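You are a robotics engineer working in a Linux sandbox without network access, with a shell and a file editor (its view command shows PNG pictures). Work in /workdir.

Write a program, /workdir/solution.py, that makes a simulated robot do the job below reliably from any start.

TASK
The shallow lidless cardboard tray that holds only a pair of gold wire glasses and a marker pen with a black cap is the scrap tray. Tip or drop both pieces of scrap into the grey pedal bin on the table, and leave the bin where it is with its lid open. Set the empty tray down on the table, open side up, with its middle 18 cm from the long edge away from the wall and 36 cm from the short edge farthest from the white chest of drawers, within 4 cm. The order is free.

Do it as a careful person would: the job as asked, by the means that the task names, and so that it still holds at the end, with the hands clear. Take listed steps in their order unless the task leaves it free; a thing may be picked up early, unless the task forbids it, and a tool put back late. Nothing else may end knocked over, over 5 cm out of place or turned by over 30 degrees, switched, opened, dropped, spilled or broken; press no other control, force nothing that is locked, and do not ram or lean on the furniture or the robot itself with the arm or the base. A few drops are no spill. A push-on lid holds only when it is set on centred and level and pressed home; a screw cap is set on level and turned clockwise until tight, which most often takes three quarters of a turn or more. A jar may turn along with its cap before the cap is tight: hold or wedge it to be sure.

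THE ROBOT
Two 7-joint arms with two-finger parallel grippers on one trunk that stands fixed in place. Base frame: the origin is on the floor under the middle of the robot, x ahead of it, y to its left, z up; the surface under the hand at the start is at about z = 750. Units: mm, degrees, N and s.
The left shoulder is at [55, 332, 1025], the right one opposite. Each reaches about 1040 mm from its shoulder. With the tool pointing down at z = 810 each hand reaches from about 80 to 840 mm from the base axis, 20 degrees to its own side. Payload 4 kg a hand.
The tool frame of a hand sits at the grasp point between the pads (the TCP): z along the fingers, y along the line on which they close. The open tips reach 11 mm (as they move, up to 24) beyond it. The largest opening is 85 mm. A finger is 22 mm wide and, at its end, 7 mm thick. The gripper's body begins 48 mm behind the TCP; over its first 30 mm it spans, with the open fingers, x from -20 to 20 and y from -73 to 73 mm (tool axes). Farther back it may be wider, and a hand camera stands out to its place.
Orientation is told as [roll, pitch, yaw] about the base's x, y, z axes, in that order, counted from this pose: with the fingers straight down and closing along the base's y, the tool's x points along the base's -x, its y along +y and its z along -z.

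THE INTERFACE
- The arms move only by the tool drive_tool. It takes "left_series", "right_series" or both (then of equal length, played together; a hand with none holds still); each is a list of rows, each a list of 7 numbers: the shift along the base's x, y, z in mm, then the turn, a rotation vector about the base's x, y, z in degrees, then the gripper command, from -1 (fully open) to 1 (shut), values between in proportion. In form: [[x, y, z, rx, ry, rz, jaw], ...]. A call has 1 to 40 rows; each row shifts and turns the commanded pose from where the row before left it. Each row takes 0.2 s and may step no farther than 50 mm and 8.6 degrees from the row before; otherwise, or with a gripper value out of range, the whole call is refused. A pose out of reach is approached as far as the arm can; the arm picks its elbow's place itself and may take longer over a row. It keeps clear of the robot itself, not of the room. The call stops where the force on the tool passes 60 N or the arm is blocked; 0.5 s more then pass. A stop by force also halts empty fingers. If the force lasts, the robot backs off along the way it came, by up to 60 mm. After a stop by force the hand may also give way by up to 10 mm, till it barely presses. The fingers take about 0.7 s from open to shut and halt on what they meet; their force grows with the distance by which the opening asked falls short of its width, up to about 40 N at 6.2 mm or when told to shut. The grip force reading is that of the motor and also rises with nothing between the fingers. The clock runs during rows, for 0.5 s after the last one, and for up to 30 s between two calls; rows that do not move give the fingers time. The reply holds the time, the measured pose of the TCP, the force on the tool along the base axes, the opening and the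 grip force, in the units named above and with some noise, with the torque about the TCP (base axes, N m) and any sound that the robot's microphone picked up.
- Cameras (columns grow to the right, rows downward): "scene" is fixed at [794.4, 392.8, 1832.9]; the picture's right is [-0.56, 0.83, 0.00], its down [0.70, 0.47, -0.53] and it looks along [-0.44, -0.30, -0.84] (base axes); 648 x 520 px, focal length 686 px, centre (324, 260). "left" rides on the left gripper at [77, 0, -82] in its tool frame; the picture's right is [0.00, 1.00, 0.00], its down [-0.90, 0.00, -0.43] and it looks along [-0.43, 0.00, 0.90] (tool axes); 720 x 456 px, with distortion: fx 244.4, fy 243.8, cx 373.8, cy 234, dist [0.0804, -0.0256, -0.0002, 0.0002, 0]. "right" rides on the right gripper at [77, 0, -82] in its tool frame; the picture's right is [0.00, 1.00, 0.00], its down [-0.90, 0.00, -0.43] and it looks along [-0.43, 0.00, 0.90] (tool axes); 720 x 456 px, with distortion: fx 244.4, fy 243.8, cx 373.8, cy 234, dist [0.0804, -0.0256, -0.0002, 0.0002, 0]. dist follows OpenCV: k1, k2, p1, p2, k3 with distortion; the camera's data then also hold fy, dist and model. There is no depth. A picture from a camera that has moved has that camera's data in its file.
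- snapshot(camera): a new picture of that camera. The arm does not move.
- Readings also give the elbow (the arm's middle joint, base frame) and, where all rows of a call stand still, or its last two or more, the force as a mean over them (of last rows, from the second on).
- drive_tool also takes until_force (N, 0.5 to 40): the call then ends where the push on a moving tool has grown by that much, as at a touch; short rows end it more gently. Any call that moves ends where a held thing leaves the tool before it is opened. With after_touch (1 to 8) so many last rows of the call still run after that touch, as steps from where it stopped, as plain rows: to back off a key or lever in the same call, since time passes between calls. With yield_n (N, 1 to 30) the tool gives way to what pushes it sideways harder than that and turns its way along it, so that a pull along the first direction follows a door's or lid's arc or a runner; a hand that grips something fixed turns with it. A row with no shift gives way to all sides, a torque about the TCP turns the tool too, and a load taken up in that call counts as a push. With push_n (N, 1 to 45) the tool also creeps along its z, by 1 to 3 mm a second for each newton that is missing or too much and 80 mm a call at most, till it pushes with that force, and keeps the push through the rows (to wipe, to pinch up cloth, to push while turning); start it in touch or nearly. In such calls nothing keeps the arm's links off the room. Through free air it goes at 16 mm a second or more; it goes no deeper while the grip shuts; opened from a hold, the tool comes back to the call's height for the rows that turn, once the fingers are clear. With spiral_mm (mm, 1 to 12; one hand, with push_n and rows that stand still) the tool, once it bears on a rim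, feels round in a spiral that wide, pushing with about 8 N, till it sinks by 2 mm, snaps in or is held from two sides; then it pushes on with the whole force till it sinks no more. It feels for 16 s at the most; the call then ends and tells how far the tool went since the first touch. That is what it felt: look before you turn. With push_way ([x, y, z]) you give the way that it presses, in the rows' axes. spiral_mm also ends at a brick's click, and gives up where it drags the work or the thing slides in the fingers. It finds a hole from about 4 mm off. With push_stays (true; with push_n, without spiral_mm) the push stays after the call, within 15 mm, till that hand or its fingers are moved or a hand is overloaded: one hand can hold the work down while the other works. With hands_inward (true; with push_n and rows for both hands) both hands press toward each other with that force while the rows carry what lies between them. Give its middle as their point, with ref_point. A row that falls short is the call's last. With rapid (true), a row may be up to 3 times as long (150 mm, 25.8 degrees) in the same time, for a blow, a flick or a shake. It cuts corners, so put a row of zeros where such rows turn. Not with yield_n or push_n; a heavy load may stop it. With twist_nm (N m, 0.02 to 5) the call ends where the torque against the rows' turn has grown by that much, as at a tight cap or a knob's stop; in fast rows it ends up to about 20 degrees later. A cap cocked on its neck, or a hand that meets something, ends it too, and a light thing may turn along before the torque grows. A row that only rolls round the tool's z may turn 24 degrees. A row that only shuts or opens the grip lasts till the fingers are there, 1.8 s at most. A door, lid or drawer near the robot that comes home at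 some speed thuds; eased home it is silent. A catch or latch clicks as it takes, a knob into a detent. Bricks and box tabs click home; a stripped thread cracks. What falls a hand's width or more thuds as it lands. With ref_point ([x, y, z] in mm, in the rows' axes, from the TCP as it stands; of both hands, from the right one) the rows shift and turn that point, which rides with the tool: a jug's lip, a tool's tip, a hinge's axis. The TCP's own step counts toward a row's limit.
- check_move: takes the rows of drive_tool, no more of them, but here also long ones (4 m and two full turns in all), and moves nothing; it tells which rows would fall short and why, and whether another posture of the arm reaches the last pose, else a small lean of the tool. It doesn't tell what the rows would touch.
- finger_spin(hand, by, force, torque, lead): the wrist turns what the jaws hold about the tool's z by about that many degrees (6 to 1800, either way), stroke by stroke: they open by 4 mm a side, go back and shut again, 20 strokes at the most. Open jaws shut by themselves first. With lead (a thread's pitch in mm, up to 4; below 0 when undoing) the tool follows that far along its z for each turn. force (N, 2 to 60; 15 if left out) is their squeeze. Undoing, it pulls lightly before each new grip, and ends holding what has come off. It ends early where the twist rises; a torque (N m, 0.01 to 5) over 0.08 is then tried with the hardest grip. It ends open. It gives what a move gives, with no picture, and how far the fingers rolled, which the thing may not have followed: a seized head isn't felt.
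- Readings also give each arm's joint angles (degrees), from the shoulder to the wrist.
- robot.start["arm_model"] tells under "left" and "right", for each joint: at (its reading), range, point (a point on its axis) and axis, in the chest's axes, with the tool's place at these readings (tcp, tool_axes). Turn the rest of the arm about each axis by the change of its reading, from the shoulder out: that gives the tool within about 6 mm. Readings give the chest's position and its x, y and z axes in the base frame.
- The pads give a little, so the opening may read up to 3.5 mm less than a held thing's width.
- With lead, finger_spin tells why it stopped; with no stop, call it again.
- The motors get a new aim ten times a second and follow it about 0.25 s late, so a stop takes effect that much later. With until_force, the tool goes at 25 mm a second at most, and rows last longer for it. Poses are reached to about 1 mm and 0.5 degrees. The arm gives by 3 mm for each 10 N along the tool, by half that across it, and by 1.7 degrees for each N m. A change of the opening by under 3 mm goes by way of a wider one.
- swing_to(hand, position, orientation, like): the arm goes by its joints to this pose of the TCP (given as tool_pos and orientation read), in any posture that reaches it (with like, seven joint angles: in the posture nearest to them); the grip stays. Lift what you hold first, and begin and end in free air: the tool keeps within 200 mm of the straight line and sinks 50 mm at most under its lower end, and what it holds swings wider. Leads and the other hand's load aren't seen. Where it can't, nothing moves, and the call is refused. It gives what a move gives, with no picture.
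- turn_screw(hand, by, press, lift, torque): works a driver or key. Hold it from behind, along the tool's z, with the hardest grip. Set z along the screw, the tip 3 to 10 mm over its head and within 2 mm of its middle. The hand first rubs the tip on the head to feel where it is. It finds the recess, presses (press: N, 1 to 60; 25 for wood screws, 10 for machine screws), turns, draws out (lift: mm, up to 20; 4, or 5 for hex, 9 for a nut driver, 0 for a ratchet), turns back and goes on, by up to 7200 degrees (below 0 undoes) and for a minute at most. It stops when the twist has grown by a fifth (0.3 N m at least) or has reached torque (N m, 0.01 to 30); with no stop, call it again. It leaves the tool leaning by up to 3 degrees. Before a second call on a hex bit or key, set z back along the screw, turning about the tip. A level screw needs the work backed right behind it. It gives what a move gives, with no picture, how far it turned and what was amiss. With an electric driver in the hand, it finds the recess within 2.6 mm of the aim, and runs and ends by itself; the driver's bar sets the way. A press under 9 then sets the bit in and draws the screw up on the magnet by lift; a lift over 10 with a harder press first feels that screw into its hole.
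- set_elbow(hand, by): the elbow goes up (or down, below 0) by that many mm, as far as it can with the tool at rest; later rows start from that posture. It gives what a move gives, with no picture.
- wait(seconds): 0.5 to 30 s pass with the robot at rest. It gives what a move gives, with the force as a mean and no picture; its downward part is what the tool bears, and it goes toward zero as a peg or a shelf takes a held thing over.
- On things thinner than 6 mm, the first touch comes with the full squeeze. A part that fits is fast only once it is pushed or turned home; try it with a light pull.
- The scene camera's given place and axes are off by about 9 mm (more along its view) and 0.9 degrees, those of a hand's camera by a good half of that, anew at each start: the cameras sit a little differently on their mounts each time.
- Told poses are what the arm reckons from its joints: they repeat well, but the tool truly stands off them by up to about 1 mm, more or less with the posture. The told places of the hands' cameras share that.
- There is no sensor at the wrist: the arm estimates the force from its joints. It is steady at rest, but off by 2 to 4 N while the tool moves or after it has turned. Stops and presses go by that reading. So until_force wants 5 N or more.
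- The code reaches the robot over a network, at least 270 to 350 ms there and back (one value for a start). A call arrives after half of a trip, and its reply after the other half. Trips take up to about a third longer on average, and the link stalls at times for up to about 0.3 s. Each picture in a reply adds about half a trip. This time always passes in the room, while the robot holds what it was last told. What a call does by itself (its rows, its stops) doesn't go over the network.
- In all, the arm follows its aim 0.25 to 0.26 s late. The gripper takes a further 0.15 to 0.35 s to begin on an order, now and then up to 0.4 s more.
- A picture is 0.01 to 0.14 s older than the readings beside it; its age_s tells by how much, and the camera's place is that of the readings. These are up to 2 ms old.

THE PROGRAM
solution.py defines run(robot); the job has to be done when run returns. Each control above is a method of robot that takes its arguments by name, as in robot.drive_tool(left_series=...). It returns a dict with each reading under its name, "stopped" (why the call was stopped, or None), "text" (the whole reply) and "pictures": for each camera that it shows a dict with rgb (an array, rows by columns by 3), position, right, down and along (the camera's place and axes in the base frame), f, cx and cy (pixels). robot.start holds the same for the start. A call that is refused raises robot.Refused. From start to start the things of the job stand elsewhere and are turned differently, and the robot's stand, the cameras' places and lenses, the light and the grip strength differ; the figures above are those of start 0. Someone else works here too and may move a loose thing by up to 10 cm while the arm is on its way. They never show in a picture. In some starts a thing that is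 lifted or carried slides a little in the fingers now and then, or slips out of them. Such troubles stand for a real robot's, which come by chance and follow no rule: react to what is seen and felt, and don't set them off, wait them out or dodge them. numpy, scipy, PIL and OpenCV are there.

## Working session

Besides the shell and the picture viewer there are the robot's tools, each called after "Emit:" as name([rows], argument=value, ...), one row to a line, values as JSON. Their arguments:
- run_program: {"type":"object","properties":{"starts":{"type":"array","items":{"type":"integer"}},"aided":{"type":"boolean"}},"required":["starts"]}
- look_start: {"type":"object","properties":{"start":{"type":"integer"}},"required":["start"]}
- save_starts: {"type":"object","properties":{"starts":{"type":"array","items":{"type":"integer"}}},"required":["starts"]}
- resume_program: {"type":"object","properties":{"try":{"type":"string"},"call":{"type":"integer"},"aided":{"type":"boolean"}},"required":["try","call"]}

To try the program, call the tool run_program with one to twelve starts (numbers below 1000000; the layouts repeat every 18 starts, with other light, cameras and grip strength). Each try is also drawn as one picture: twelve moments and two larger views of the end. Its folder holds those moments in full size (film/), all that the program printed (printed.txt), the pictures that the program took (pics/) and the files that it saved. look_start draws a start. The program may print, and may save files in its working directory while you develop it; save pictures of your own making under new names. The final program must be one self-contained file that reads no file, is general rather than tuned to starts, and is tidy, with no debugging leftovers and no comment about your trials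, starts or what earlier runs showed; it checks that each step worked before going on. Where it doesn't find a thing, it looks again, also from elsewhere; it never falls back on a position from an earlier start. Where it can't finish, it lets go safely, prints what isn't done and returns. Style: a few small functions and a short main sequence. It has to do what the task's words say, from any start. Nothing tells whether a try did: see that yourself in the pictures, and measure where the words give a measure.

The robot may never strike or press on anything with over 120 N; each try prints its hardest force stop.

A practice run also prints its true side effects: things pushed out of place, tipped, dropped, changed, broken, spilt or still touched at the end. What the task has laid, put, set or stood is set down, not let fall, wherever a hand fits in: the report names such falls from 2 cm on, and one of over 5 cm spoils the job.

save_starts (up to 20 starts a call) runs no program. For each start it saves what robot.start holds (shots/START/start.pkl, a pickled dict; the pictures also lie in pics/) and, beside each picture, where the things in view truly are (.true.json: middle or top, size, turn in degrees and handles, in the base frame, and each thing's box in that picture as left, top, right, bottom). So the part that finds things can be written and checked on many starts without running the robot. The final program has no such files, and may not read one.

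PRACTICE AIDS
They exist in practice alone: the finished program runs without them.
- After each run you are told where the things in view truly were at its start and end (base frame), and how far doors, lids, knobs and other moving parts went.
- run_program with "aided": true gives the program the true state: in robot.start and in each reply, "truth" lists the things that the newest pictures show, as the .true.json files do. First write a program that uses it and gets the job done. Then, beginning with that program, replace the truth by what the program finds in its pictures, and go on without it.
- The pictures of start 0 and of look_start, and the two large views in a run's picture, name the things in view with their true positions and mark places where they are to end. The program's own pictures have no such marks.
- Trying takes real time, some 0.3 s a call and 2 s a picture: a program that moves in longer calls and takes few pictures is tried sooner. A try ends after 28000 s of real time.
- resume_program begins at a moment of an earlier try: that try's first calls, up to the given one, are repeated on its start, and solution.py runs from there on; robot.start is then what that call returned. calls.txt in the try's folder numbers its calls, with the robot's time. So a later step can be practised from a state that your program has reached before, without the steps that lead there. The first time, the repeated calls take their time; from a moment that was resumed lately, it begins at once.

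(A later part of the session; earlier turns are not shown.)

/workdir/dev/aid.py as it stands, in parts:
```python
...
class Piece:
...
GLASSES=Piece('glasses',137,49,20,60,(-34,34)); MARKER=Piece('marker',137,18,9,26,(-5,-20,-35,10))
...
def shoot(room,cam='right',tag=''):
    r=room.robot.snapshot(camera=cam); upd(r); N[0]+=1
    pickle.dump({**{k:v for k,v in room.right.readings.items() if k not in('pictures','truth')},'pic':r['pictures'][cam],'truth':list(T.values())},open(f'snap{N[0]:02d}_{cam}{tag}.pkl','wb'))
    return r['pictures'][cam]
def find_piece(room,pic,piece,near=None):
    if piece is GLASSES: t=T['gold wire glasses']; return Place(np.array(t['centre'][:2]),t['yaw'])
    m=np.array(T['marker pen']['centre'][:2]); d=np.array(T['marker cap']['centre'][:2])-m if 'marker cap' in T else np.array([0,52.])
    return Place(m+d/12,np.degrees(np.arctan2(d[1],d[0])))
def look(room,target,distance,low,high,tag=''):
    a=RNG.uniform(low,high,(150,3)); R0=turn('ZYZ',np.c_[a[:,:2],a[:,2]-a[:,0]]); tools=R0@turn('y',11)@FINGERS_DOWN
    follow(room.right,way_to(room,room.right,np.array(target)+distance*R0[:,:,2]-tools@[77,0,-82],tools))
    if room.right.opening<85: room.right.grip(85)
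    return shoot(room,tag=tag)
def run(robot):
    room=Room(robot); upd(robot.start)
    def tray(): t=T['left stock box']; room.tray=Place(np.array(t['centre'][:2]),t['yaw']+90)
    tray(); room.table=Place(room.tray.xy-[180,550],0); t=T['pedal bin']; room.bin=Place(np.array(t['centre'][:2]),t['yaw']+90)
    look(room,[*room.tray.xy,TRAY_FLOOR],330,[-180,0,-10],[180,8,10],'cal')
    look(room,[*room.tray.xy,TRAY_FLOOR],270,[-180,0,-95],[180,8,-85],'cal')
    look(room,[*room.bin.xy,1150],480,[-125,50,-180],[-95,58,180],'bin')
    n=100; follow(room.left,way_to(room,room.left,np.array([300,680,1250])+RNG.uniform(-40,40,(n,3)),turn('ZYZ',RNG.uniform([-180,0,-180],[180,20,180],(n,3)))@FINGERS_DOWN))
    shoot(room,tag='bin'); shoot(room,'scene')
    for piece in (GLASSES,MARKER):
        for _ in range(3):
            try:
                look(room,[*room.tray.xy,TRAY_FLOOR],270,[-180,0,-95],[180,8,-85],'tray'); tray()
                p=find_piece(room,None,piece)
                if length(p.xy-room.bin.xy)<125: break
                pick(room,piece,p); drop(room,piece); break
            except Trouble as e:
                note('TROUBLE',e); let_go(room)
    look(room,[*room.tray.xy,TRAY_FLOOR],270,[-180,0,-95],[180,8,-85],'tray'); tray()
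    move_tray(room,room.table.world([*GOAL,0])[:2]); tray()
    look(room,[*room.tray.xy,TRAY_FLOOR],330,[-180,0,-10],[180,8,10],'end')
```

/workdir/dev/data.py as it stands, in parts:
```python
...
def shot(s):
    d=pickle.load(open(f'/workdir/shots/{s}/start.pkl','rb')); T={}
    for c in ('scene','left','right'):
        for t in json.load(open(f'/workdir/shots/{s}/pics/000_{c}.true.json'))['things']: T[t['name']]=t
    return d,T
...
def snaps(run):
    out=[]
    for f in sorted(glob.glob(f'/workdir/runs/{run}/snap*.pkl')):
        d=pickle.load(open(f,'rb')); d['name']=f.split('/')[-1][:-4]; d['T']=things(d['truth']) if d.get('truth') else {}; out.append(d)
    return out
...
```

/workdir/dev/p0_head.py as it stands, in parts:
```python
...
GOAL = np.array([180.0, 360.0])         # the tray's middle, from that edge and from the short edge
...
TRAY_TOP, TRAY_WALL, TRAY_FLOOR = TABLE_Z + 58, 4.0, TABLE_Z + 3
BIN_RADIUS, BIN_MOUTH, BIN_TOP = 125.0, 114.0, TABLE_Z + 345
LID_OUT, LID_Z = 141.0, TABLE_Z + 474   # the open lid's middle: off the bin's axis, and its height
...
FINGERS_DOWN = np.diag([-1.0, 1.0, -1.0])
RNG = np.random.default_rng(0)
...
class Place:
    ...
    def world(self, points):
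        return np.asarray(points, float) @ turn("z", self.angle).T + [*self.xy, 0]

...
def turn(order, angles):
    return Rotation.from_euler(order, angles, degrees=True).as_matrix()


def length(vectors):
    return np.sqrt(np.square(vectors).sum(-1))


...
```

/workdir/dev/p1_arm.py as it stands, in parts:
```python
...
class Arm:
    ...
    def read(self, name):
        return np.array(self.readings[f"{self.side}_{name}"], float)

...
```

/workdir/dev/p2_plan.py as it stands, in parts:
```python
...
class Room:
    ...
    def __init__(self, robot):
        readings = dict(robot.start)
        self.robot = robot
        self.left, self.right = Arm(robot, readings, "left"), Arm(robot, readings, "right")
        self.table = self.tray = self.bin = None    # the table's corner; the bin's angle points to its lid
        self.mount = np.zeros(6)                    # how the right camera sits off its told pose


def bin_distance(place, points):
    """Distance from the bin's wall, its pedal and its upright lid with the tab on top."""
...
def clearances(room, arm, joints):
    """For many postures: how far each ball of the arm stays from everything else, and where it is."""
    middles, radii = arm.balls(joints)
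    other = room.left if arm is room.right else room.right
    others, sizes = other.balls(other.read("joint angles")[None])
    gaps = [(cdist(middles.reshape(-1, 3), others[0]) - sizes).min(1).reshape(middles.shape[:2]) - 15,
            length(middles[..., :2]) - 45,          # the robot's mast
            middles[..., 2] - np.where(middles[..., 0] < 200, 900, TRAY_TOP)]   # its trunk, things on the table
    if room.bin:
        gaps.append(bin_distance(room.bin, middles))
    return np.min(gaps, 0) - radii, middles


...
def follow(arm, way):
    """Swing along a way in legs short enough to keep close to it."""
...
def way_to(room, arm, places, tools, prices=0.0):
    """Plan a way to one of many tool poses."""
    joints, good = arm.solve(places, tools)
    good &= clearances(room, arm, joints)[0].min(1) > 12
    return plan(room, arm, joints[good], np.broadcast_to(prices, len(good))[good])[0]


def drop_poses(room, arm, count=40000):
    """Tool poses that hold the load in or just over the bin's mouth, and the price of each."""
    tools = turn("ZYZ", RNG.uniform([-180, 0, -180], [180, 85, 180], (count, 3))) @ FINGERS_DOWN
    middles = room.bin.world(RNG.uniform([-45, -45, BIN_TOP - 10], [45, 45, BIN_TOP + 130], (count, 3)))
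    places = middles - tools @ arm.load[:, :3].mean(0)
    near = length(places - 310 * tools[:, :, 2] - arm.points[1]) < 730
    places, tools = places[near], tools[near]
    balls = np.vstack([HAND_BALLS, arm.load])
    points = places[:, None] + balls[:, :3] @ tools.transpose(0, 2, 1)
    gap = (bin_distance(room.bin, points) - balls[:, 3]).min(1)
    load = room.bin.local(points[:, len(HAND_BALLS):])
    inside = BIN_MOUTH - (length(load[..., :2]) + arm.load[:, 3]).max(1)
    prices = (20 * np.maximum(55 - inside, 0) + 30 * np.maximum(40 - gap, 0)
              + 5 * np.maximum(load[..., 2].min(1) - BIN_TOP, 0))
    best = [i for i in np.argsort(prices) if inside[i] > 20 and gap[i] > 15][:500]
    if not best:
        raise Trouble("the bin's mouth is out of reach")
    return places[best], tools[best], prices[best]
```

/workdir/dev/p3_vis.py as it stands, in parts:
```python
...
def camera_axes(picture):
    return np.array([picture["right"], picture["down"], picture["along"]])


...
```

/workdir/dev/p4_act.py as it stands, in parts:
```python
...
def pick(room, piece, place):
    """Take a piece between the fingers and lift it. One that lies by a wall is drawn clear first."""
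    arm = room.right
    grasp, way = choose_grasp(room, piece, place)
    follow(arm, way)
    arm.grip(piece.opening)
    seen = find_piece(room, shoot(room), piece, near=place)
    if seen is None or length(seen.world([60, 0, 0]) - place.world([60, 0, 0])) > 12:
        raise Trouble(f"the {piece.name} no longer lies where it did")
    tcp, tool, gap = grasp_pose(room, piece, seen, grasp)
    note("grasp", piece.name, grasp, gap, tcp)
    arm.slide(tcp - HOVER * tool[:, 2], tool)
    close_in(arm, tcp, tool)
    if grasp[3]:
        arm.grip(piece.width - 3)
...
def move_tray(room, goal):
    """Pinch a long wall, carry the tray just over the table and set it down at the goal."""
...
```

```bash
cd /workdir; cat dev/p3_vis.py dev/t_vis.py dev/data.py dev/sheet.py dev/log.sh
```

```text
# ---------------------------------------------------------------- seeing

def camera_axes(picture):
    return np.array([picture["right"], picture["down"], picture["along"]])


def project(picture, points):
    """The pixels at which points show; far outside the picture for points out of view."""
    local = (points - picture["position"]) @ camera_axes(picture).T
    flat = local[..., :2] / np.maximum(local[..., 2:], 1e-3)
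    radial = np.square(flat).sum(-1, keepdims=True)
    k1, k2 = picture.get("dist", (0, 0))[:2]
    pixels = flat * (1 + k1 * radial + k2 * radial ** 2) * [picture["f"], picture.get("fy", picture["f"])]
    return np.where(radial < 3.5, pixels + [picture["cx"], picture["cy"]], -1e4)


def sample(picture, image, points):
    """The values of an image at a grid of points in the room; NaN where they are out of view."""
    return cv2.remap(image.astype(np.float32), project(picture, points).astype(np.float32), None, cv2.INTER_LINEAR,
                     borderValue=(np.nan,) * 4)


def tone(picture, colour):
    """A mix of the colour channels on a log scale, so that an edge counts the same in any light."""
    mixed = cv2.GaussianBlur(picture["rgb"] @ np.array(colour, np.float32), (0, 0), 0.6)
    return np.log(np.maximum(mixed, 0) + 20)


def remount(picture, mount):
    """The picture with its camera shifted along its own axes."""
    return {**picture, "position": picture["position"] + mount @ camera_axes(picture)}


def slopes(image, blur):
    """The gradient as complex numbers: real along the columns, imaginary along the rows."""
    rows, columns = np.gradient(cv2.GaussianBlur(image.astype(np.float32), (0, 0), blur))
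    return np.nan_to_num(columns + 1j * rows)


def planes(field):
    return np.dstack([field.real, field.imag]).astype(np.float32)


def edges(image):
    """Where the image gets brighter, and which way: of length near 1 at any clear edge."""
    slope = slopes(image, 1.0)
    return slope / np.hypot(np.abs(slope), 0.04)


def ridges(image):
    """Thin bright lines, with twice the angle of their normal: of length near 1 at any clear line."""
    slope = slopes(image, 0.9)
    down, across = np.gradient(slope)
    bend = -(across + 1j * down)
    strength = np.maximum(np.abs(bend) - across.real - down.imag - np.abs(slope), 0)
    field = np.exp(1j * np.angle(bend)) * strength / np.hypot(strength, 0.025)
    field = cv2.GaussianBlur(planes(field), (0, 0), 1.0) @ [1, 1j]
    return field / np.hypot(np.abs(field), 0.25)


def grid(half, step):
    counts = np.ceil(np.broadcast_to(half, 2) / step)
    x, y = np.meshgrid(*(step * np.arange(-count, count + 1) for count in counts))
    return np.dstack([x, y, 0 * x])


def patch(points, step, middle, half):
    return np.clip(0.5 - box_distance(points - middle, half) / step, 0, 1)


def disc(points, step, middle, radius):
    return np.clip(0.5 - (length(points - middle) - radius) / step, 0, 1)


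@dataclass
class Shape:
    """How a thing looks from above."""
    paint: callable     # its brightness at points round its middle, drawn with a given grain
    radius: float
    colour: tuple       # the mix of red, green and blue in which it stands out
    grain: tuple        # mm a pixel, for the search and for the last fit
    wiry: bool = False  # only its outline shows, as a bright line


RED, BLUE, GREY, BROWN = (1, 0, 0), (0, 0, 1), (0.3, 0.5, 0.2), (1, 0, -0.9)
CORNER_SHAPE = Shape(lambda p, g: -patch(p, g, (1000, 1000), 1000), 280, RED, (6, 3))
TRAY_SHAPE = Shape(lambda p, g: patch(p, g, 0, TRAY_HALF), 165, BROWN, (6, 6))
RIM_SHAPE = Shape(TRAY_SHAPE.paint, 160, RED, (3, 1))
MOUTH_SHAPE = Shape(lambda p, g: disc(p, 8, 0, 120), 140, GREY, (3, 3), True)
GLASSES_SHAPE = Shape(lambda p, g: disc(np.abs(p), g, (33.5, 0), 24.3), 66, GREY, (1.3, 1), True)
MARKER_SHAPE = Shape(lambda p, g: patch(p, g, (-21, 0), (47.5, 9)) - 0.6 * patch(p, g, (47.5, 0), (21, 8.5)),
                     76, BLUE, (2, 1))


def match(picture, shape, around, half, grain, heights, angles):
    """Lay a shape over the picture as seen from above, within `half` of a place, at heights and
    angles counted from it. Give the best fit."""
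    stencil = grid(shape.radius, grain)
    rim = len(stencil) // 2
    points = around.world(grid(np.add(half, rim * grain), grain))
    image, feature = tone(picture, shape.colour), ridges if shape.wiry else edges
    fields = {z: planes(feature(sample(picture, image, points + z * UP))) for z in np.add(around.z, heights)}
    fits = []
    for angle in angles:
        ideal = slopes(shape.paint((stencil @ turn("z", angle))[..., :2], grain), 1.0)
        ideal = planes(np.abs(ideal) * np.exp(1j * (1 + shape.wiry) * np.angle(ideal)) / np.abs(ideal).sum())
        for z, field in fields.items():
            _, score, _, (column, row) = cv2.minMaxLoc(cv2.matchTemplate(field, ideal, cv2.TM_CCORR))
            fits.append(Place(points[row + rim, column + rim, :2], around.angle + angle, z, score))
    return max(fits, key=lambda fit: fit.score)


def locate(picture, shape, around, half, heights=(0,), angles=(0,)):
    """Search for a shape, then fit it in ever finer steps."""
    place = match(picture, shape, around, half, shape.grain[0], heights, angles)
    for share, grain in zip((0.5, 0.25, 0.125), np.geomspace(*shape.grain, 3)):
        finer = [share * (v[1] - v[0]) * np.arange(-1, 2) if len(v) > 1 else [0] for v in (heights, angles)]
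        place = match(picture, shape, place, 5 * grain, grain, *finer)
    return place


def solve_mount(pictures, trays):
    """The shift of the camera that makes its views of the tray agree, and how far they still differ."""
    system = np.vstack([np.hstack([-camera_axes(picture).T, np.eye(3)[:, :2]]) for picture in pictures])
    seen = np.concatenate([[*tray.xy, tray.z - TRAY_TOP] for tray in trays])
    values = np.linalg.lstsq(system, seen, rcond=None)[0]
    return values[:3], np.abs(system @ values - seen).max()


import sys,time; sys.path.insert(0,'dev')
from data import *
exec(''.join(open(f'dev/{f}.py').read() for f in ('p0_head','p3_vis')))
np.set_printoptions(precision=1,suppress=True,linewidth=200); ims=[]
for run in sorted(glob.glob('runs/00[45]_*')):
    S=snaps(run[5:]); T=S[0]['T']; c=np.array(T['left stock box']['centre'][:2]); t=time.time()
    P=[S[0]['pic'],S[1]['pic']]
    trs=[locate(p,RIM_SHAPE,locate(p,TRAY_SHAPE,Place(c,1,TRAY_TOP),100,angles=range(-90,90,4)),20,range(-24,25,8),range(-4,5,2)) for p in P]
    m,e=solve_mount(P,trs); p=remount(P[1],m); tr=locate(p,RIM_SHAPE,Place(c,0.7,TRAY_TOP),20,angles=range(-4,5,2))
    o=f'{run[9:]} {trs[0].score:.2f} {trs[1].score:.2f} {tr.xy-c} {tr.angle:.1f} m {m} {e:.1f}'
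    g=locate(p,GLASSES_SHAPE,Place(tr.xy,tr.angle,775),TRAY_HALF-25,angles=range(0,180,5)); o+=f' gl {g.score:.2f} {g.xy-T["gold wire glasses"]["centre"][:2]} {g.angle:.0f}'
    g=locate(p,MARKER_SHAPE,Place(tr.xy,tr.angle,768),TRAY_HALF-10,angles=range(0,360,5)); o+=f' mk {g.score:.2f} {g.xy-T["marker pen"]["centre"][:2]-[0,4.5]} {g.angle:.0f}'
    print(o,f'{time.time()-t:.1f}s')
    pts=tr.world(grid(TRAY_HALF+10,1)+775*UP); im=np.nan_to_num(sample(p,p['rgb'],pts))[:,:,::-1]; f=np.abs(ridges(sample(p,tone(p,GREY),pts)))*255
    ims.append(np.vstack([im,np.dstack([f]*3)]))
cv2.imwrite('pics/a.png',np.vstack([np.hstack(ims[:5]),np.hstack(ims[5:10])]).astype(np.uint8))
import pickle,json,glob,numpy as np
def shot(s):
    d=pickle.load(open(f'/workdir/shots/{s}/start.pkl','rb')); T={}
    for c in ('scene','left','right'):
        for t in json.load(open(f'/workdir/shots/{s}/pics/000_{c}.true.json'))['things']: T[t['name']]=t
    return d,T
def things(t): return {x['name']:x for x in (t['things'] if isinstance(t,dict) else t)}
def snaps(run):
    out=[]
    for f in sorted(glob.glob(f'/workdir/runs/{run}/snap*.pkl')):
        d=pickle.load(open(f,'rb')); d['name']=f.split('/')[-1][:-4]; d['T']=things(d['truth']) if d.get('truth') else {}; out.append(d)
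    return out
def lid_az(T): return (T['pedal bin']['yaw']+90+180)%360-180
def corner(T): return np.array(T['left stock box']['centre'][:2])-[180,550]
import sys,glob,cv2,numpy as np,os
# usage: sheet.py out cols scale files...
out,cols,sc=sys.argv[1],int(sys.argv[2]),float(sys.argv[3]); ims=[]
for f in sys.argv[4:]:
    im=cv2.imread(f); c=np.zeros((456,720,3),np.uint8)
    k=min(456/im.shape[0],720/im.shape[1]); im=cv2.resize(im,None,fx=k,fy=k,interpolation=cv2.INTER_AREA); c[:im.shape[0],:im.shape[1]]=im[:456,:720]
    c=cv2.resize(c,None,fx=sc,fy=sc,interpolation=cv2.INTER_AREA); cv2.putText(c,f.split('/')[1][-8:]+' '+os.path.basename(f)[:-4],(3,14),0,0.45,(0,0,255),1); ims.append(c)
while len(ims)%cols: ims.append(ims[0]*0)
cv2.imwrite(out,np.vstack([np.hstack(ims[i:i+cols]) for i in range(0,len(ims),cols)]))
#!/bin/bash
sed -E 's/([0-9])\.[0-9]?([], ])/\1\2/g; s/ +/ /g; s/\[ /[/g; s/ \]/]/g; s/,//g' /workdir/runs/$1/log.txt
```

```bash
cd /workdir; ls runs/005_start3 runs/005_start3/pics; python dev/sheet.py pics/s.png 3 0.7 runs/005_start3/pics/*_right.png; cat shots/0/pics/000_right.true.json | head -50
```

```text
runs/005_start3:
calls.txt
film
film.png
log.txt
pics
printed.txt
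snap01_rightcal.pkl
snap02_rightcal.pkl
snap03_rightbin.pkl
snap04_rightbin.pkl
snap05_scene.pkl
snap06_righttray.pkl
snap07_right.pkl
snap08_right.pkl
snap09_scene.pkl
snap10_right.pkl
snap11_righttray.pkl
snap12_right.pkl
snap13_right.pkl
snap14_scene.pkl
snap15_right.pkl
snap16_righttray.pkl
snap17_right.pkl
snap18_rightend.pkl
solution.py

runs/005_start3/pics:
000_left.json
000_left.png
000_right.json
000_right.png
000_scene.json
000_scene.png
004_right.json
004_right.png
007_right.json
007_right.png
009_right.json
009_right.png
015_right.json
015_right.png
016_scene.json
016_scene.png
018_right.json
018_right.png
022_right.json
022_right.png
041_right.json
041_right.png
042_scene.json
042_scene.png
044_right.json
044_right.png
051_right.json
051_right.png
058_right.json
058_right.png
074_right.json
074_right.png
075_scene.json
075_scene.png
077_right.json
077_right.png
083_right.json
083_right.png
089_right.json
089_right.png
102_right.json
102_right.png
{"time_s": 0.0, "things": [{"name": "gold wire glasses", "centre": [417.0, -52.0, 766.0], "size": [137.0, 49.0, 16.0], "yaw": -90.0, "tilt": 5, "foot_top_z": [752.0, 779.0], "box": [499, 175, 573, 206]}, {"name": "marker pen", "centre": [575.0, -64.0, 762.0], "size": [18.0, 18.0, 128.0], "yaw": -93.0, "tilt": 90, "foot_top_z": [753.0, 771.0], "box": [483, 259, 522, 271]}, {"name": "left stock box", "centre": [480.0, -50.0, 779.0], "size": [166.0, 250.0, 58.0], "yaw": -90.0, "tilt": 0, "foot_top_z": [750.0, 808.0], "box": [465, 149, 623, 292]}, {"name": "packing table", "top": [745.0, 50.0, 750.0], "size": [1280.0, 880.0], "yaw": -90.0, "box": [207, 111, 803, 434]}, {"name": "pedal bin lid", "centre": [618.0, 315.0, 1224.0], "handles": [[615.0, 315.0, 1360.0]], "moves": "turns", "axis": [-0.24, 0.97, 0.0], "pivot":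 [595.0, 310.0, 1099.0], "now": 94.0, "shut_open": [0.0, 94.0]}, {"name": "pedal bin", "centre": [474.0, 280.0, 922.0], "size": [250.0, 250.0, 345.0], "yaw": -76.0, "tilt": 0, "foot_top_z": [750.0, 1095.0], "box": [630, 151, 808, 380]}, {"name": "pedal", "centre": [328.0, 244.0, 789.0], "handles": [[325.0, 244.0, 794.0]], "moves": "turns", "axis": [0.24, -0.97, 0.0], "pivot": [566.0, 303.0, 786.0], "now": -0.0, "shut_open": [0.0, 6.0], "box": [720, 113, 790, 162]}]}
```

View /workdir/pics/s.png

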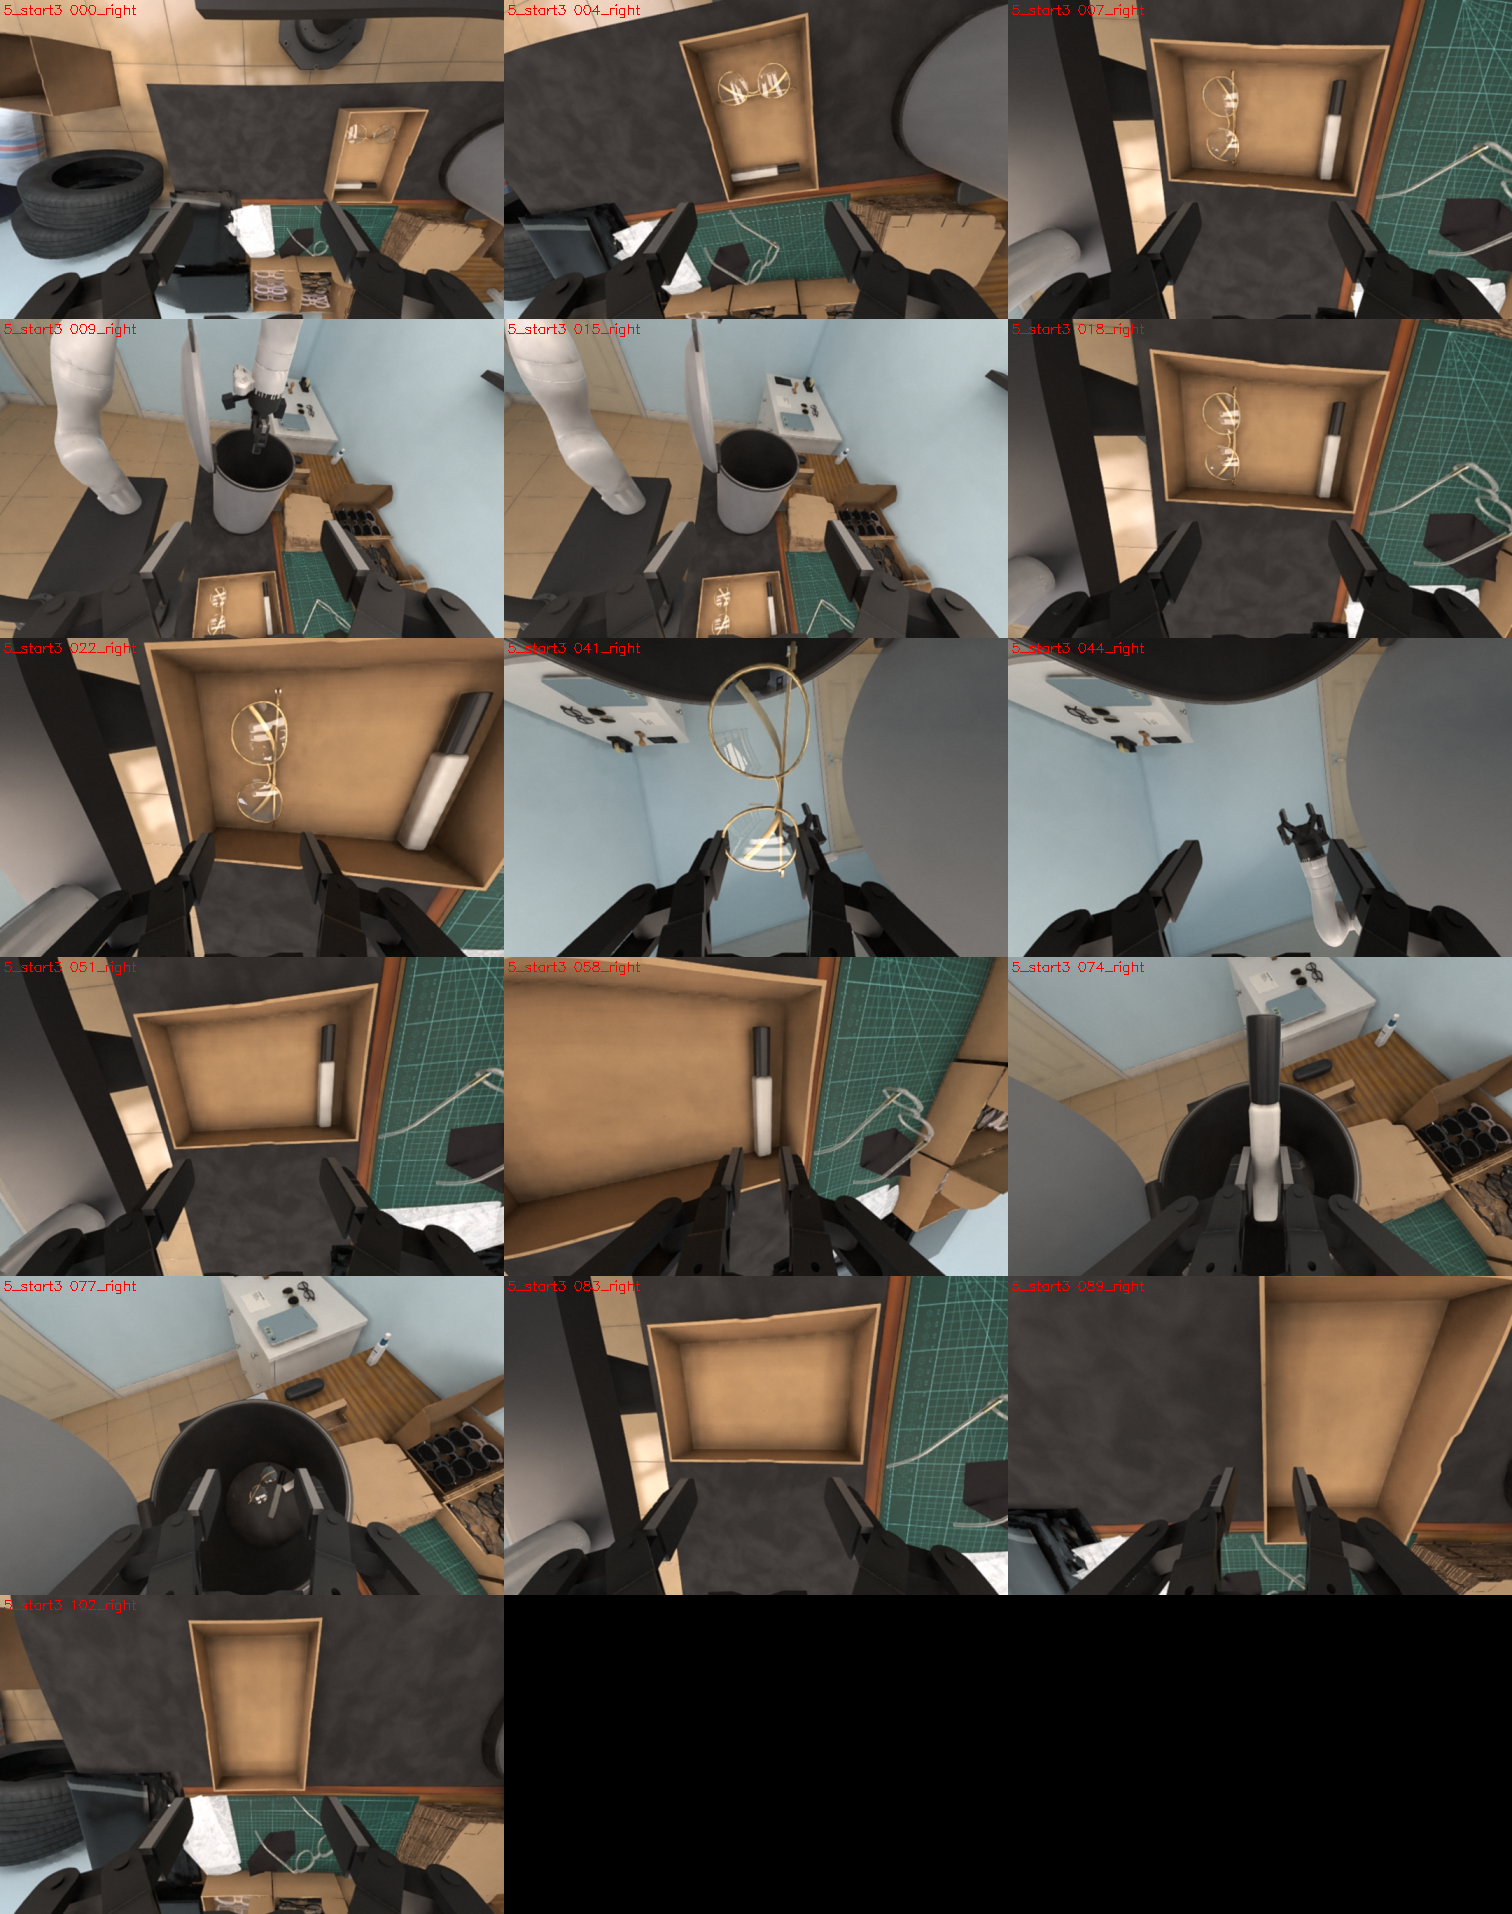

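View /workdir/start0/pics/000_scene.png

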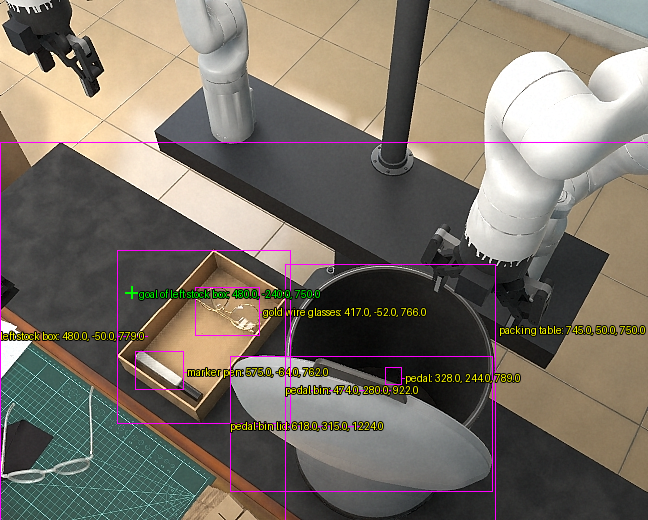

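```bash
cd /workdir; cat > dev/t_cal.py <<'E'
import sys,time; sys.path.insert(0,'dev')
from data import *
from itertools import combinations
from scipy.optimize import least_squares
exec(''.join(open(f'dev/{f}.py').read() for f in ('p0_head','p3_vis')))
np.set_printoptions(precision=1,suppress=True,linewidth=200)
def feats(p):
    g=cv2.cvtColor(p['rgb'],cv2.COLOR_RGB2GRAY); g=cv2.normalize(np.log(g+20.0),None,0,255,cv2.NORM_MINMAX).astype(np.uint8)
    k,d=cv2.SIFT_create(1500,contrastThreshold=0.02,enable_precise_upscale=True).detectAndCompute(g,None)
    K=np.array([[p['f'],0,p['cx']],[0,p.get('fy',p['f']),p['cy']],[0,0,1]])
    u=cv2.undistortPoints(np.array([x.pt for x in k])[:,None],K,np.array(p['dist'],float))[:,0]
    r=np.c_[u,np.ones(len(u))]; return r/length(r)[:,None],d
def remount(p,m):
    A=camera_axes(p); B=Rotation.from_rotvec(m[3:],degrees=True).as_matrix().T@A
    return {**p,'position':p['position']+m[:3]@A,'right':B[0],'down':B[1],'along':B[2]}
def calib(P):
    F=[feats(p) for p in P]; prs=[]
    for i,j in combinations(range(len(P)),2):
        if length(np.subtract(P[i]['position'],P[j]['position']))<15: continue
        ms=[a for a,b in cv2.BFMatcher().knnMatch(F[i][1],F[j][1],2) if a.distance<0.75*b.distance]
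        a=F[i][0][[m.queryIdx for m in ms]]; b=F[j][0][[m.trainIdx for m in ms]]; k=length(a-b)>0.03
        prs.append((i,j,a[k],b[k]))
    def res(m):
        Q=[remount(p,m) for p in P]; o=[]
        for i,j,a,b in prs:
            a=a@camera_axes(Q[i]); b=b@camera_axes(Q[j]); t=Q[j]['position']-Q[i]['position']
            o.append(244*(np.cross(a,b)@t)/np.hypot(length(np.cross(t,a)),length(np.cross(t,b))))
        return np.concatenate(o)
    m=np.zeros(6)
    for s in (6,2,0.7):
        r=least_squares(lambda m:np.r_[res(m),m/[6,6,10,0.6,0.6,0.6]*0.5],m,loss='cauchy',f_scale=s); m=r.x
    e=res(m); sd=np.sqrt(np.diag(np.linalg.inv(r.jac.T@r.jac)))*0.5
    return m,(np.abs(e)<1).sum(),len(e),sd
if __name__=='__main__':
  for run in sorted(glob.glob('runs/00[45]_*')):
    S=snaps(run[5:]); s=int(run.split('start')[1]); p0=shot(s)[0]['pictures']['right']
    R=[x['pic'] for x in S if 'right' in x['name']]
    t=time.time(); print(run, [x['name'][4:] for x in S][:4])
    for P in ([p0]+R[:8],[p0]+R[:2],[p0]+R[:3]):
        t=time.time(); m,n,N,sd=calib(P); print('  ',len(P),m,n,N,sd,f'{time.time()-t:.1f}')
E
python dev/t_cal.py
```

```text
runs/004_start1 ['01_righta', '02_rightb', '03_rightc', '04_rightd']
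   9 [ 2.2 -8.  -0.1  0.1  0.2 -0.1] 287 1370 [0.2 4.6 9.6 0.  0.  0.1] 1.5
   3 [-3.6 -0.2 -0.3  1.4  0.7  0.7] 36 131 [0.4 3.8 7.9 0.2 0.1 0.2] 0.3
   4 [  61.2 -175.8   -0.6  -17.3   -4.7   -8. ] 42 215 [ 1.2  5.8 10.   0.2  0.1  0.2] 0.4
runs/004_start2 ['01_righta', '02_rightb', '03_rightf', '04_rightf']
   9 [ 48.3 -47.8   2.3  -2.7  -2.   -2.7] 101 1596 [ 0.4  4.9 10.1  0.1  0.1  0.1] 1.9
   3 [ 12.8 -21.1  -4.3  -1.4  -1.1  -1.4] 26 152 [ 0.5  5.7 11.5  0.2  0.1  0.2] 0.3
   4 [ 14.2 -34.7  -2.9  -1.3  -1.6  -1.7] 39 252 [ 0.5  5.4 10.6  0.2  0.1  0.2] 0.4
runs/004_start3 ['01_righta', '02_rightb', '03_rightf', '04_rightf']
   9 [ 2.6  2.5 -0.5  0.9  0.5  0.1] 238 1653 [0.3 4.  8.1 0.1 0.1 0.1] 1.6
   3 [ 2.4 -3.2 -3.9  0.2  0.6 -0.4] 45 170 [0.5 4.5 9.1 0.2 0.1 0.2] 0.3
   4 [2.2 9.7 7.  1.7 0.6 0.4] 62 268 [ 0.4  7.  14.4  0.2  0.1  0.2] 0.4
runs/004_start4 ['01_righta', '02_rightb', '03_rightf', '04_rightf']
   9 [14.7  1.5  3.7 -0.5  0.1 -0.2] 265 1744 [0.3 4.  8.1 0.1 0.1 0.1] 2.1
   3 [  7.8 -44.4  -2.2  -2.9  -0.4  -1.6] 48 186 [ 0.8  6.1 10.4  0.4  0.2  0.3] 0.3
   4 [  8.4 -20.9  -4.7  -1.3  -0.7  -0.6] 59 278 [ 0.4  5.9 11.8  0.2  0.1  0.1] 0.5
runs/004_start6 ['01_righta', '02_rightb', '03_rightc', '04_rightd']
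   9 [-0.4 -0.7 22.8  0.2  0.2 -0.4] 884 2362 [0.2 4.1 8.5 0.  0.  0.1] 1.5
   3 [-2.4  0.9  1.1 -0.4  0.3 -0.8] 45 168 [0.4 3.9 8.  0.1 0.1 0.1] 0.3
   4 [-0.8  6.2  5.9 -0.   0.3 -0.6] 70 259 [ 0.4  5.8 11.8  0.1  0.1  0.1] 0.4
runs/004_start7 ['01_righta', '02_rightb', '03_rightf', '04_rightf']
   9 [-2.   2.8  2.1  0.3  0.3  0.1] 219 1501 [0.4 4.  8.5 0.1 0.1 0.1] 1.7
   3 [-3.4 11.6  6.5  1.   0.7  0.8] 57 165 [ 0.8  6.7 13.7  0.2  0.1  0.2] 0.3
   4 [-3.4  5.5  5.9  0.6  0.5  0.5] 75 254 [ 0.6  5.6 11.4  0.1  0.1  0.2] 0.4
runs/004_start8 ['01_righta', '02_rightb', '03_rightf', '04_rightf']
   9 [ 9.8 -1.3 -7.7 -0.5 -0.3 -0.5] 208 1574 [0.3 4.4 9.2 0.1 0.1 0.1] 2.2
   3 [  8.  -26.5  -3.3  -1.2  -0.6  -1.1] 51 166 [ 0.9  5.9 10.9  0.2  0.1  0.1] 0.3
   4 [  5.  -22.5  -4.1  -1.1  -0.3  -0.9] 64 245 [ 0.7  5.9 11.4  0.1  0.1  0.1] 0.5
runs/004_start9 ['01_righta', '02_rightb', '03_rightc', '04_rightd']
   9 [ 2.7 -4.4 16.6  0.1  0.7 -0.2] 749 2329 [ 0.2  5.  10.6  0.   0.   0.1] 2.0
   3 [-4.2  4.4  5.2  0.2  1.1  0.1] 59 176 [ 0.6  5.  10.2  0.1  0.1  0.2] 0.3
   4 [-2.4 26.3  3.5  1.6  1.3  1.1] 66 245 [ 0.4  5.4 11.   0.1  0.1  0.2] 0.5
runs/005_start12 ['01_rightcal', '02_rightcal', '03_rightbin', '04_rightbin']
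   9 [-4.6 -1.2  0.9 -0.1 -0.3  0.4] 273 1578 [0.2 0.2 0.5 0.  0.  0. ] 1.7
   3 [11.3 -6.1 -3.  -1.2 -3.2  0.3] 16 151 [0.2 3.3 9.3 0.1 0.1 0.4] 0.4
   4 [-1.8  1.8  2.4  0.3 -0.5  0.3] 44 295 [0.6 0.7 0.8 0.1 0.1 0.1] 0.5
runs/005_start3 ['01_rightcal', '02_rightcal', '03_rightbin', '04_rightbin']
   9 [-30.3  26.9 -31.6   3.8   4.4   1.7] 314 1965 [0.1 0.2 0.4 0.  0.  0.1] 1.6
   3 [ 4.6  1.4 18.7  2.   0.1  0.2] 40 145 [ 2.   5.8 14.7  0.1  0.1  0.2] 0.4
   4 [-18.3  17.2 -10.4   2.4   2.8   1. ] 41 297 [0.2 0.4 0.9 0.1 0.1 0.1] 0.5
```

```bash
cd /workdir; python - <<'E'
import re
p=open('dev/p2_plan.py').read()
p=p.replace("""        self.mount = np.zeros(6)                    # how the right camera sits off its told pose
""","""        self.lid_seen = False
        self.mount = np.zeros(3)                    # how the right camera sits off its told place
""")
p=p.replace("""    if room.bin:
        gaps.append(bin_distance(room.bin, middles))
""","""    if room.lid_seen:
        gaps.append(bin_distance(room.bin, middles))
    elif room.bin:
        gaps.append(length(middles[..., :2] - room.bin.xy) - np.hypot(LID_OUT, BIN_RADIUS) - 30)
""")
p=p.replace("""    tools = turn("ZYZ", RNG.uniform([-180, 0, -180], [180, 85, 180], (count, 3))) @ FINGERS_DOWN
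""","""    angles = RNG.uniform([-180, -85, -40], [180, 85, 40], (count, 3))  # no finger comes under the load
    tools = turn("ZYZ", angles) @ FINGERS_DOWN
""")
p=p.replace("""              + 5 * np.maximum(load[..., 2].min(1) - BIN_TOP, 0))""","""              + 5 * np.maximum(load[..., 2].min(1) - BIN_TOP, 0) + 400 * np.abs(tools[:, 2, 1]))""")
open('dev/p2_plan.py','w').write(p)
a=open('dev/aid.py').read()
i=a.index("    look(room,[*room.tray.xy,TRAY_FLOOR],330,[-180,0,-10],[180,8,10],'cal')"); j=a.index("    for piece in (GLASSES")
a=a[:i]+"""    pickle.dump({k:v for k,v in robot.start.items()},open('start.pkl','wb'))
    look(room,[*room.bin.xy,1150],480,[-160,35,-180],[-60,65,180],'bin2')
    look(room,[*room.bin.xy,1150],480,[-125,50,-180],[-95,58,180],'bin')
    n=100; follow(room.left,way_to(room,room.left,np.array([300,680,1250])+RNG.uniform(-40,40,(n,3)),turn('ZYZ',RNG.uniform([-180,0,-180],[180,20,180],(n,3)))@FINGERS_DOWN)) if setattr(room,'lid_seen',True) is None else 0
    shoot(room,tag='binfree'); shoot(room,'scene','free')
    for h in (0,-180,-90): look(room,[*room.tray.xy,TRAY_FLOOR],330,[-180,0,h-10],[180,5,h+10],'cal')
"""+a[j:]
a=a.replace("    move_tray(room,room","    look(room,room.table.world([*GOAL,750]),430,[-180,0,-10],[180,8,10],'goal'); tray()\n    move_tray(room,room")
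a=a.replace("look(room,[*room.tray.xy,TRAY_FLOOR],330,[-180,0,-10],[180,8,10],'end')","look(room,room.table.world([*GOAL,750]),430,[-180,0,-10],[180,8,10],'end')")
open('dev/aid.py','w').write(a)
p=open('dev/p4_act.py').read()
p=p.replace("find_piece(room, shoot(room), piece","find_piece(room, shoot(room,tag='hover'+piece.name), piece")
open('dev/p4_act.py','w').write(p)
E
cat dev/t_plan.py; cat dev/p0_head.py dev/p1_arm.py dev/p2_plan.py dev/p4_act.py dev/aid.py > solution.py
```

```text
import sys,time; sys.path.insert(0,'dev')
from data import *
exec(''.join(open(f'dev/{f}.py').read() for f in ('p0_head','p1_arm','p2_plan')))
np.set_printoptions(precision=0,suppress=True,linewidth=200)
class R: Refused=KeyError
def test(s,binp=None):
    d,T=shot(s); r=R(); r.start=d; room=Room(r)
    room.bin=binp or Place(np.array(T['pedal bin']['centre'][:2]),lid_az(T)); room.table=Place(corner(T),0); room.tray=Place(np.array(T['left stock box']['centre'][:2]),0)
    out=f'{s:2d} bin {room.bin.xy} {room.bin.angle:4.0f}'
    a=room.left; c0=clearances(room,a,a.read('joint angles')[None])[0].min(); t=time.time()
    n=100; P=np.array([300,680,1250])+RNG.uniform(-40,40,(n,3)); Tl=turn('ZYZ',RNG.uniform([-180,0,-180],[180,20,180],(n,3)))@FINGERS_DOWN
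    try:
        w=way_to(room,a,P,Tl); out+=f' L c0 {c0:.0f} min {rate_ways(room,a,w[None],50)[1].min():.0f} n{len(w)} {time.time()-t:.1f}s'
        a.readings['left_joint angles']=w[-1]
    except Trouble as e:
        out+=f' L c0 {c0:.0f} FAIL'; a.readings['left_joint angles']=np.array([-60,10,0,60,0,100,0.])
    a=room.right; t=time.time()
    j,g=a.solve(np.array([[*room.tray.xy,900]]*20),np.array([turn('z',-90)@FINGERS_DOWN]*20)); j=j[g]; a.readings['right_joint angles']=j[np.abs(j[:,2]).argmin()]
    a.load=np.array([[x+32,0,10,26] for x in np.linspace(-48,48,5)],float)
    try:
        w=way_to(room,a,*drop_poses(room,a)); q=np.linspace(w[:-1],w[1:],30,axis=1).reshape(-1,7); m=a.balls(q)[0][:,-3]; tl=a.forward(w[-1:])[1][0]
        out+=f' | R min {rate_ways(room,a,w[None],50)[1].min():.0f} n{len(w)} edge {(m[:,0]-room.table.xy[0]).min():.0f}..{(m[:,0]-room.table.xy[0]).max():.0f} zmax {m[:,2].max():.0f} end {m[-1]-[*room.bin.xy,1095]} tilt {np.degrees(np.arccos(-tl[2,2])):.0f} q {w[-1]} {time.time()-t:.1f}s'
    except Trouble as e: out+=f' | R FAIL {e}'
    print(out,flush=True)
if sys.argv[1]=='a':
    for s in range(18): test(s)
else:
    for az in range(-170,-60,15):
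        test(4,Place(np.array([500,300.]),az))
```

```bash
cd /workdir; sed -i 's/room=Room(r)$/room=Room(r); room.lid_seen=True/' dev/t_plan.py; sed -i 's/ q {w\[-1\]}/ camup {tl[2,0]:.1f} y {tl[2,1]:.1f}/' dev/t_plan.py; python dev/t_plan.py a
```

```text
 0 bin [474. 280.]   14 L c0 8 min 8 n4 0.8s | R min 49 n4 edge 117..180 zmax 1254 end [ 5. -5. 74.] tilt 52 camup 0.7 y -0.3 1.1s
 1 bin [459. 287.]  -50 L c0 8 min 8 n4 0.7s | R min 41 n4 edge 143..232 zmax 1600 end [-16.  12.  87.] tilt 63 camup -0.9 y -0.1 1.1s
 2 bin [608. 217.]   97 L c0 10 min 10 n4 0.7s | R min 52 n4 edge 107..181 zmax 1267 end [-1. -8. 68.] tilt 60 camup -0.9 y 0.1 1.1s
 3 bin [505. 301.] -173 L c0 23 min 23 n4 0.8s | R min 43 n4 edge 169..230 zmax 1271 end [-17. -22.  83.] tilt 71 camup -0.9 y -0.0 1.1s
 4 bin [477. 317.]  -85 L c0 8 min 8 n4 0.8s | R min 43 n4 edge 177..240 zmax 1527 end [ 0. 10. 86.] tilt 75 camup -1.0 y 0.2 1.2s
 5 bin [457. 214.]  -26 L c0 8 min 8 n2 0.8s | R min 34 n4 edge 67..180 zmax 1230 end [ -6.   3. 102.] tilt 54 camup 0.8 y -0.2 1.2s
 6 bin [480. 282.]    1 L c0 8 min 8 n4 0.8s | R min 56 n4 edge 126..196 zmax 1276 end [ -3. -35. 116.] tilt 80 camup -1.0 y 0.1 1.1s
 7 bin [454. 250.]   -7 L c0 10 min 10 n4 0.8s | R min 50 n4 edge 70..180 zmax 1224 end [-34.  -6. 103.] tilt 82 camup -1.0 y 0.0 1.1s
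 8 bin [480. 290.]   82 L c0 7 min 7 n4 0.8s | R min 56 n4 edge 108..204 zmax 1246 end [-22. -10. 124.] tilt 82 camup -1.0 y -0.2 1.2s
 9 bin [436. 262.]  101 L c0 29 min 29 n4 0.8s | R min 56 n4 edge 139..226 zmax 1253 end [  3. -11.  72.] tilt 54 camup -0.7 y 0.3 1.1s
10 bin [454. 244.]  -24 L c0 9 min 9 n4 0.9s | R min 44 n4 edge 73..182 zmax 1329 end [-21.   9.  55.] tilt 59 camup -0.9 y -0.0 1.3s
11 bin [476. 342.]   96 L c0 9 min 9 n4 0.9s | R min 55 n4 edge 112..182 zmax 1241 end [-14.   8.  99.] tilt 48 camup 0.7 y 0.0 1.2s
12 bin [420. 268.]  -72 L c0 11 min 11 n4 0.8s | R min 37 n4 edge 120..237 zmax 1602 end [ 1. 14. 93.] tilt 45 camup -0.7 y -0.0 1.2s
13 bin [547. 222.]  107 L c0 27 min 27 n4 0.8s | R min 41 n4 edge 180..214 zmax 1267 end [-10.  -5.  94.] tilt 82 camup -1.0 y -0.2 1.2s
14 bin [515. 268.]  150 L c0 24 min 24 n4 0.7s | R min 54 n4 edge 157..212 zmax 1254 end [ 25.  17. 119.] tilt 76 camup -1.0 y -0.1 1.1s
15 bin [477. 305.]  -79 L c0 7 min 7 n4 0.8s | R min 55 n4 edge 116..211 zmax 1525 end [-11.  -5. 101.] tilt 57 camup -0.7 y -0.5 1.2s
16 bin [431. 344.]   70 L c0 38 min 38 n4 0.8s | R min 56 n4 edge 165..194 zmax 1251 end [ 4. -3. 76.] tilt 59 camup -0.8 y 0.1 1.2s
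17 bin [438. 280.]  -17 L c0 11 min 11 n4 1.0s | R min 49 n4 edge 110..180 zmax 1233 end [-17.  -2.  90.] tilt 43 camup 0.7 y 0.2 1.2s
```

```bash
cd /workdir; sed -i 's/RNG.uniform(\[-180, -85, -40\]/RNG.uniform([-180, 0, -40]/' dev/p2_plan.py; python dev/t_plan.py a | cut -c1-28,50-; python dev/t_plan.py b | cut -c1-28,50-; cat dev/p0_head.py dev/p1_arm.py dev/p2_plan.py dev/p4_act.py dev/aid.py > solution.py
```

```text
 0 bin [474. 280.]   14 L c0min 56 n4 edge 150..183 zmax 1217 end [ 5.  6. 95.] tilt 42 camup 0.7 y -0.1 1.2s
 1 bin [459. 287.]  -50 L c0min 41 n4 edge 76..197 zmax 1415 end [-13.   8. 109.] tilt 52 camup 0.8 y -0.2 1.1s
 2 bin [608. 217.]   97 L c0R min 56 n4 edge 124..180 zmax 1235 end [ 16. -19. 124.] tilt 65 camup 0.9 y -0.3 1.1s
 3 bin [505. 301.] -173 L c0R min 54 n4 edge 180..233 zmax 1276 end [ -4. -19. 113.] tilt 68 camup 0.9 y 0.3 1.1s
 4 bin [477. 317.]  -85 L c0min 43 n4 edge 148..216 zmax 1593 end [-29.  31.  72.] tilt 33 camup 0.5 y -0.1 1.2s
 5 bin [457. 214.]  -26 L c0min 34 n4 edge 75..187 zmax 1217 end [ -8.   6. 121.] tilt 60 camup 0.9 y -0.0 1.2s
 6 bin [480. 282.]    1 L c0min 45 n4 edge 108..184 zmax 1246 end [-22.  -5.  63.] tilt 47 camup 0.7 y 0.2 1.1s
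 7 bin [454. 250.]   -7 L c0R min 56 n4 edge 78..180 zmax 1241 end [ -3.   5. 113.] tilt 43 camup 0.7 y 0.0 1.2s
 8 bin [480. 290.]   82 L c0min 56 n4 edge 131..197 zmax 1253 end [ 1.  2. 89.] tilt 49 camup 0.7 y -0.3 1.2s
 9 bin [436. 262.]  101 L c0R min 51 n4 edge 120..180 zmax 1248 end [-16.   2.  74.] tilt 44 camup 0.7 y -0.1 1.2s
10 bin [454. 244.]  -24 L c0min 56 n4 edge 84..180 zmax 1244 end [ 8. -9. 97.] tilt 38 camup 0.6 y 0.1 1.2s
11 bin [476. 342.]   96 L c0min 48 n4 edge 110..183 zmax 1253 end [-11.   4.  82.] tilt 55 camup 0.8 y -0.2 1.1s
12 bin [420. 268.]  -72 L c0R min 33 n4 edge 164..246 zmax 1622 end [ -6.  30. 101.] tilt 69 camup 0.9 y -0.0 1.2s
13 bin [547. 222.]  107 L c0R min 41 n4 edge 149..210 zmax 1248 end [ -8.   3. 129.] tilt 64 camup 0.8 y 0.3 1.2s
14 bin [515. 268.]  150 L c0R min 56 n4 edge 145..181 zmax 1234 end [ 15.  -1. 109.] tilt 45 camup 0.7 y 0.0 1.3s
15 bin [477. 305.]  -79 L c0min 46 n4 edge 116..230 zmax 1520 end [-7. 28. 47.] tilt 40 camup 0.6 y -0.1 1.2s
16 bin [431. 344.]   70 L c0R min 56 n4 edge 173..210 zmax 1228 end [ 10.  -5. 123.] tilt 47 camup 0.7 y -0.1 1.2s
17 bin [438. 280.]  -17 L c0R min 56 n4 edge 121..186 zmax 1240 end [ -2.   3. 114.] tilt 63 camup 0.9 y 0.0 1.2s
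 4 bin [500. 300.] -170 L c0n4 edge 180..243 zmax 1257 end [ 43.   5. 125.] tilt 45 camup 0.7 y 0.2 1.3s
 4 bin [500. 300.] -155 L c0| R min 50 n4 edge 172..262 zmax 1233 end [ 28.  14. 127.] tilt 63 camup 0.9 y -0.2 1.6s
 4 bin [500. 300.] -140 L c0| R min 30 n4 edge 180..282 zmax 1233 end [ 20. -18. 113.] tilt 72 camup 0.9 y 0.2 1.2s
 4 bin [500. 300.] -125 L c0min 24 n4 edge 180..368 zmax 1233 end [ 51.  17. 117.] tilt 75 camup 1.0 y 0.0 1.2s
 4 bin [500. 300.] -110 L c0min 31 n4 edge 164..246 zmax 1594 end [-10.  21.  99.] tilt 48 camup 0.7 y -0.0 1.1s
 4 bin [500. 300.]  -95 L c0min 41 n4 edge 180..231 zmax 1516 end [20. 22. 70.] tilt 52 camup 0.7 y -0.4 1.2s
 4 bin [500. 300.]  -80 L c0min 52 n4 edge 90..212 zmax 1468 end [12. 27. 68.] tilt 45 camup 0.7 y -0.1 1.1s
 4 bin [500. 300.]  -65 L c0min 46 n4 edge 70..218 zmax 1371 end [18. -7. 48.] tilt 46 camup 0.6 y 0.5 1.2s
```

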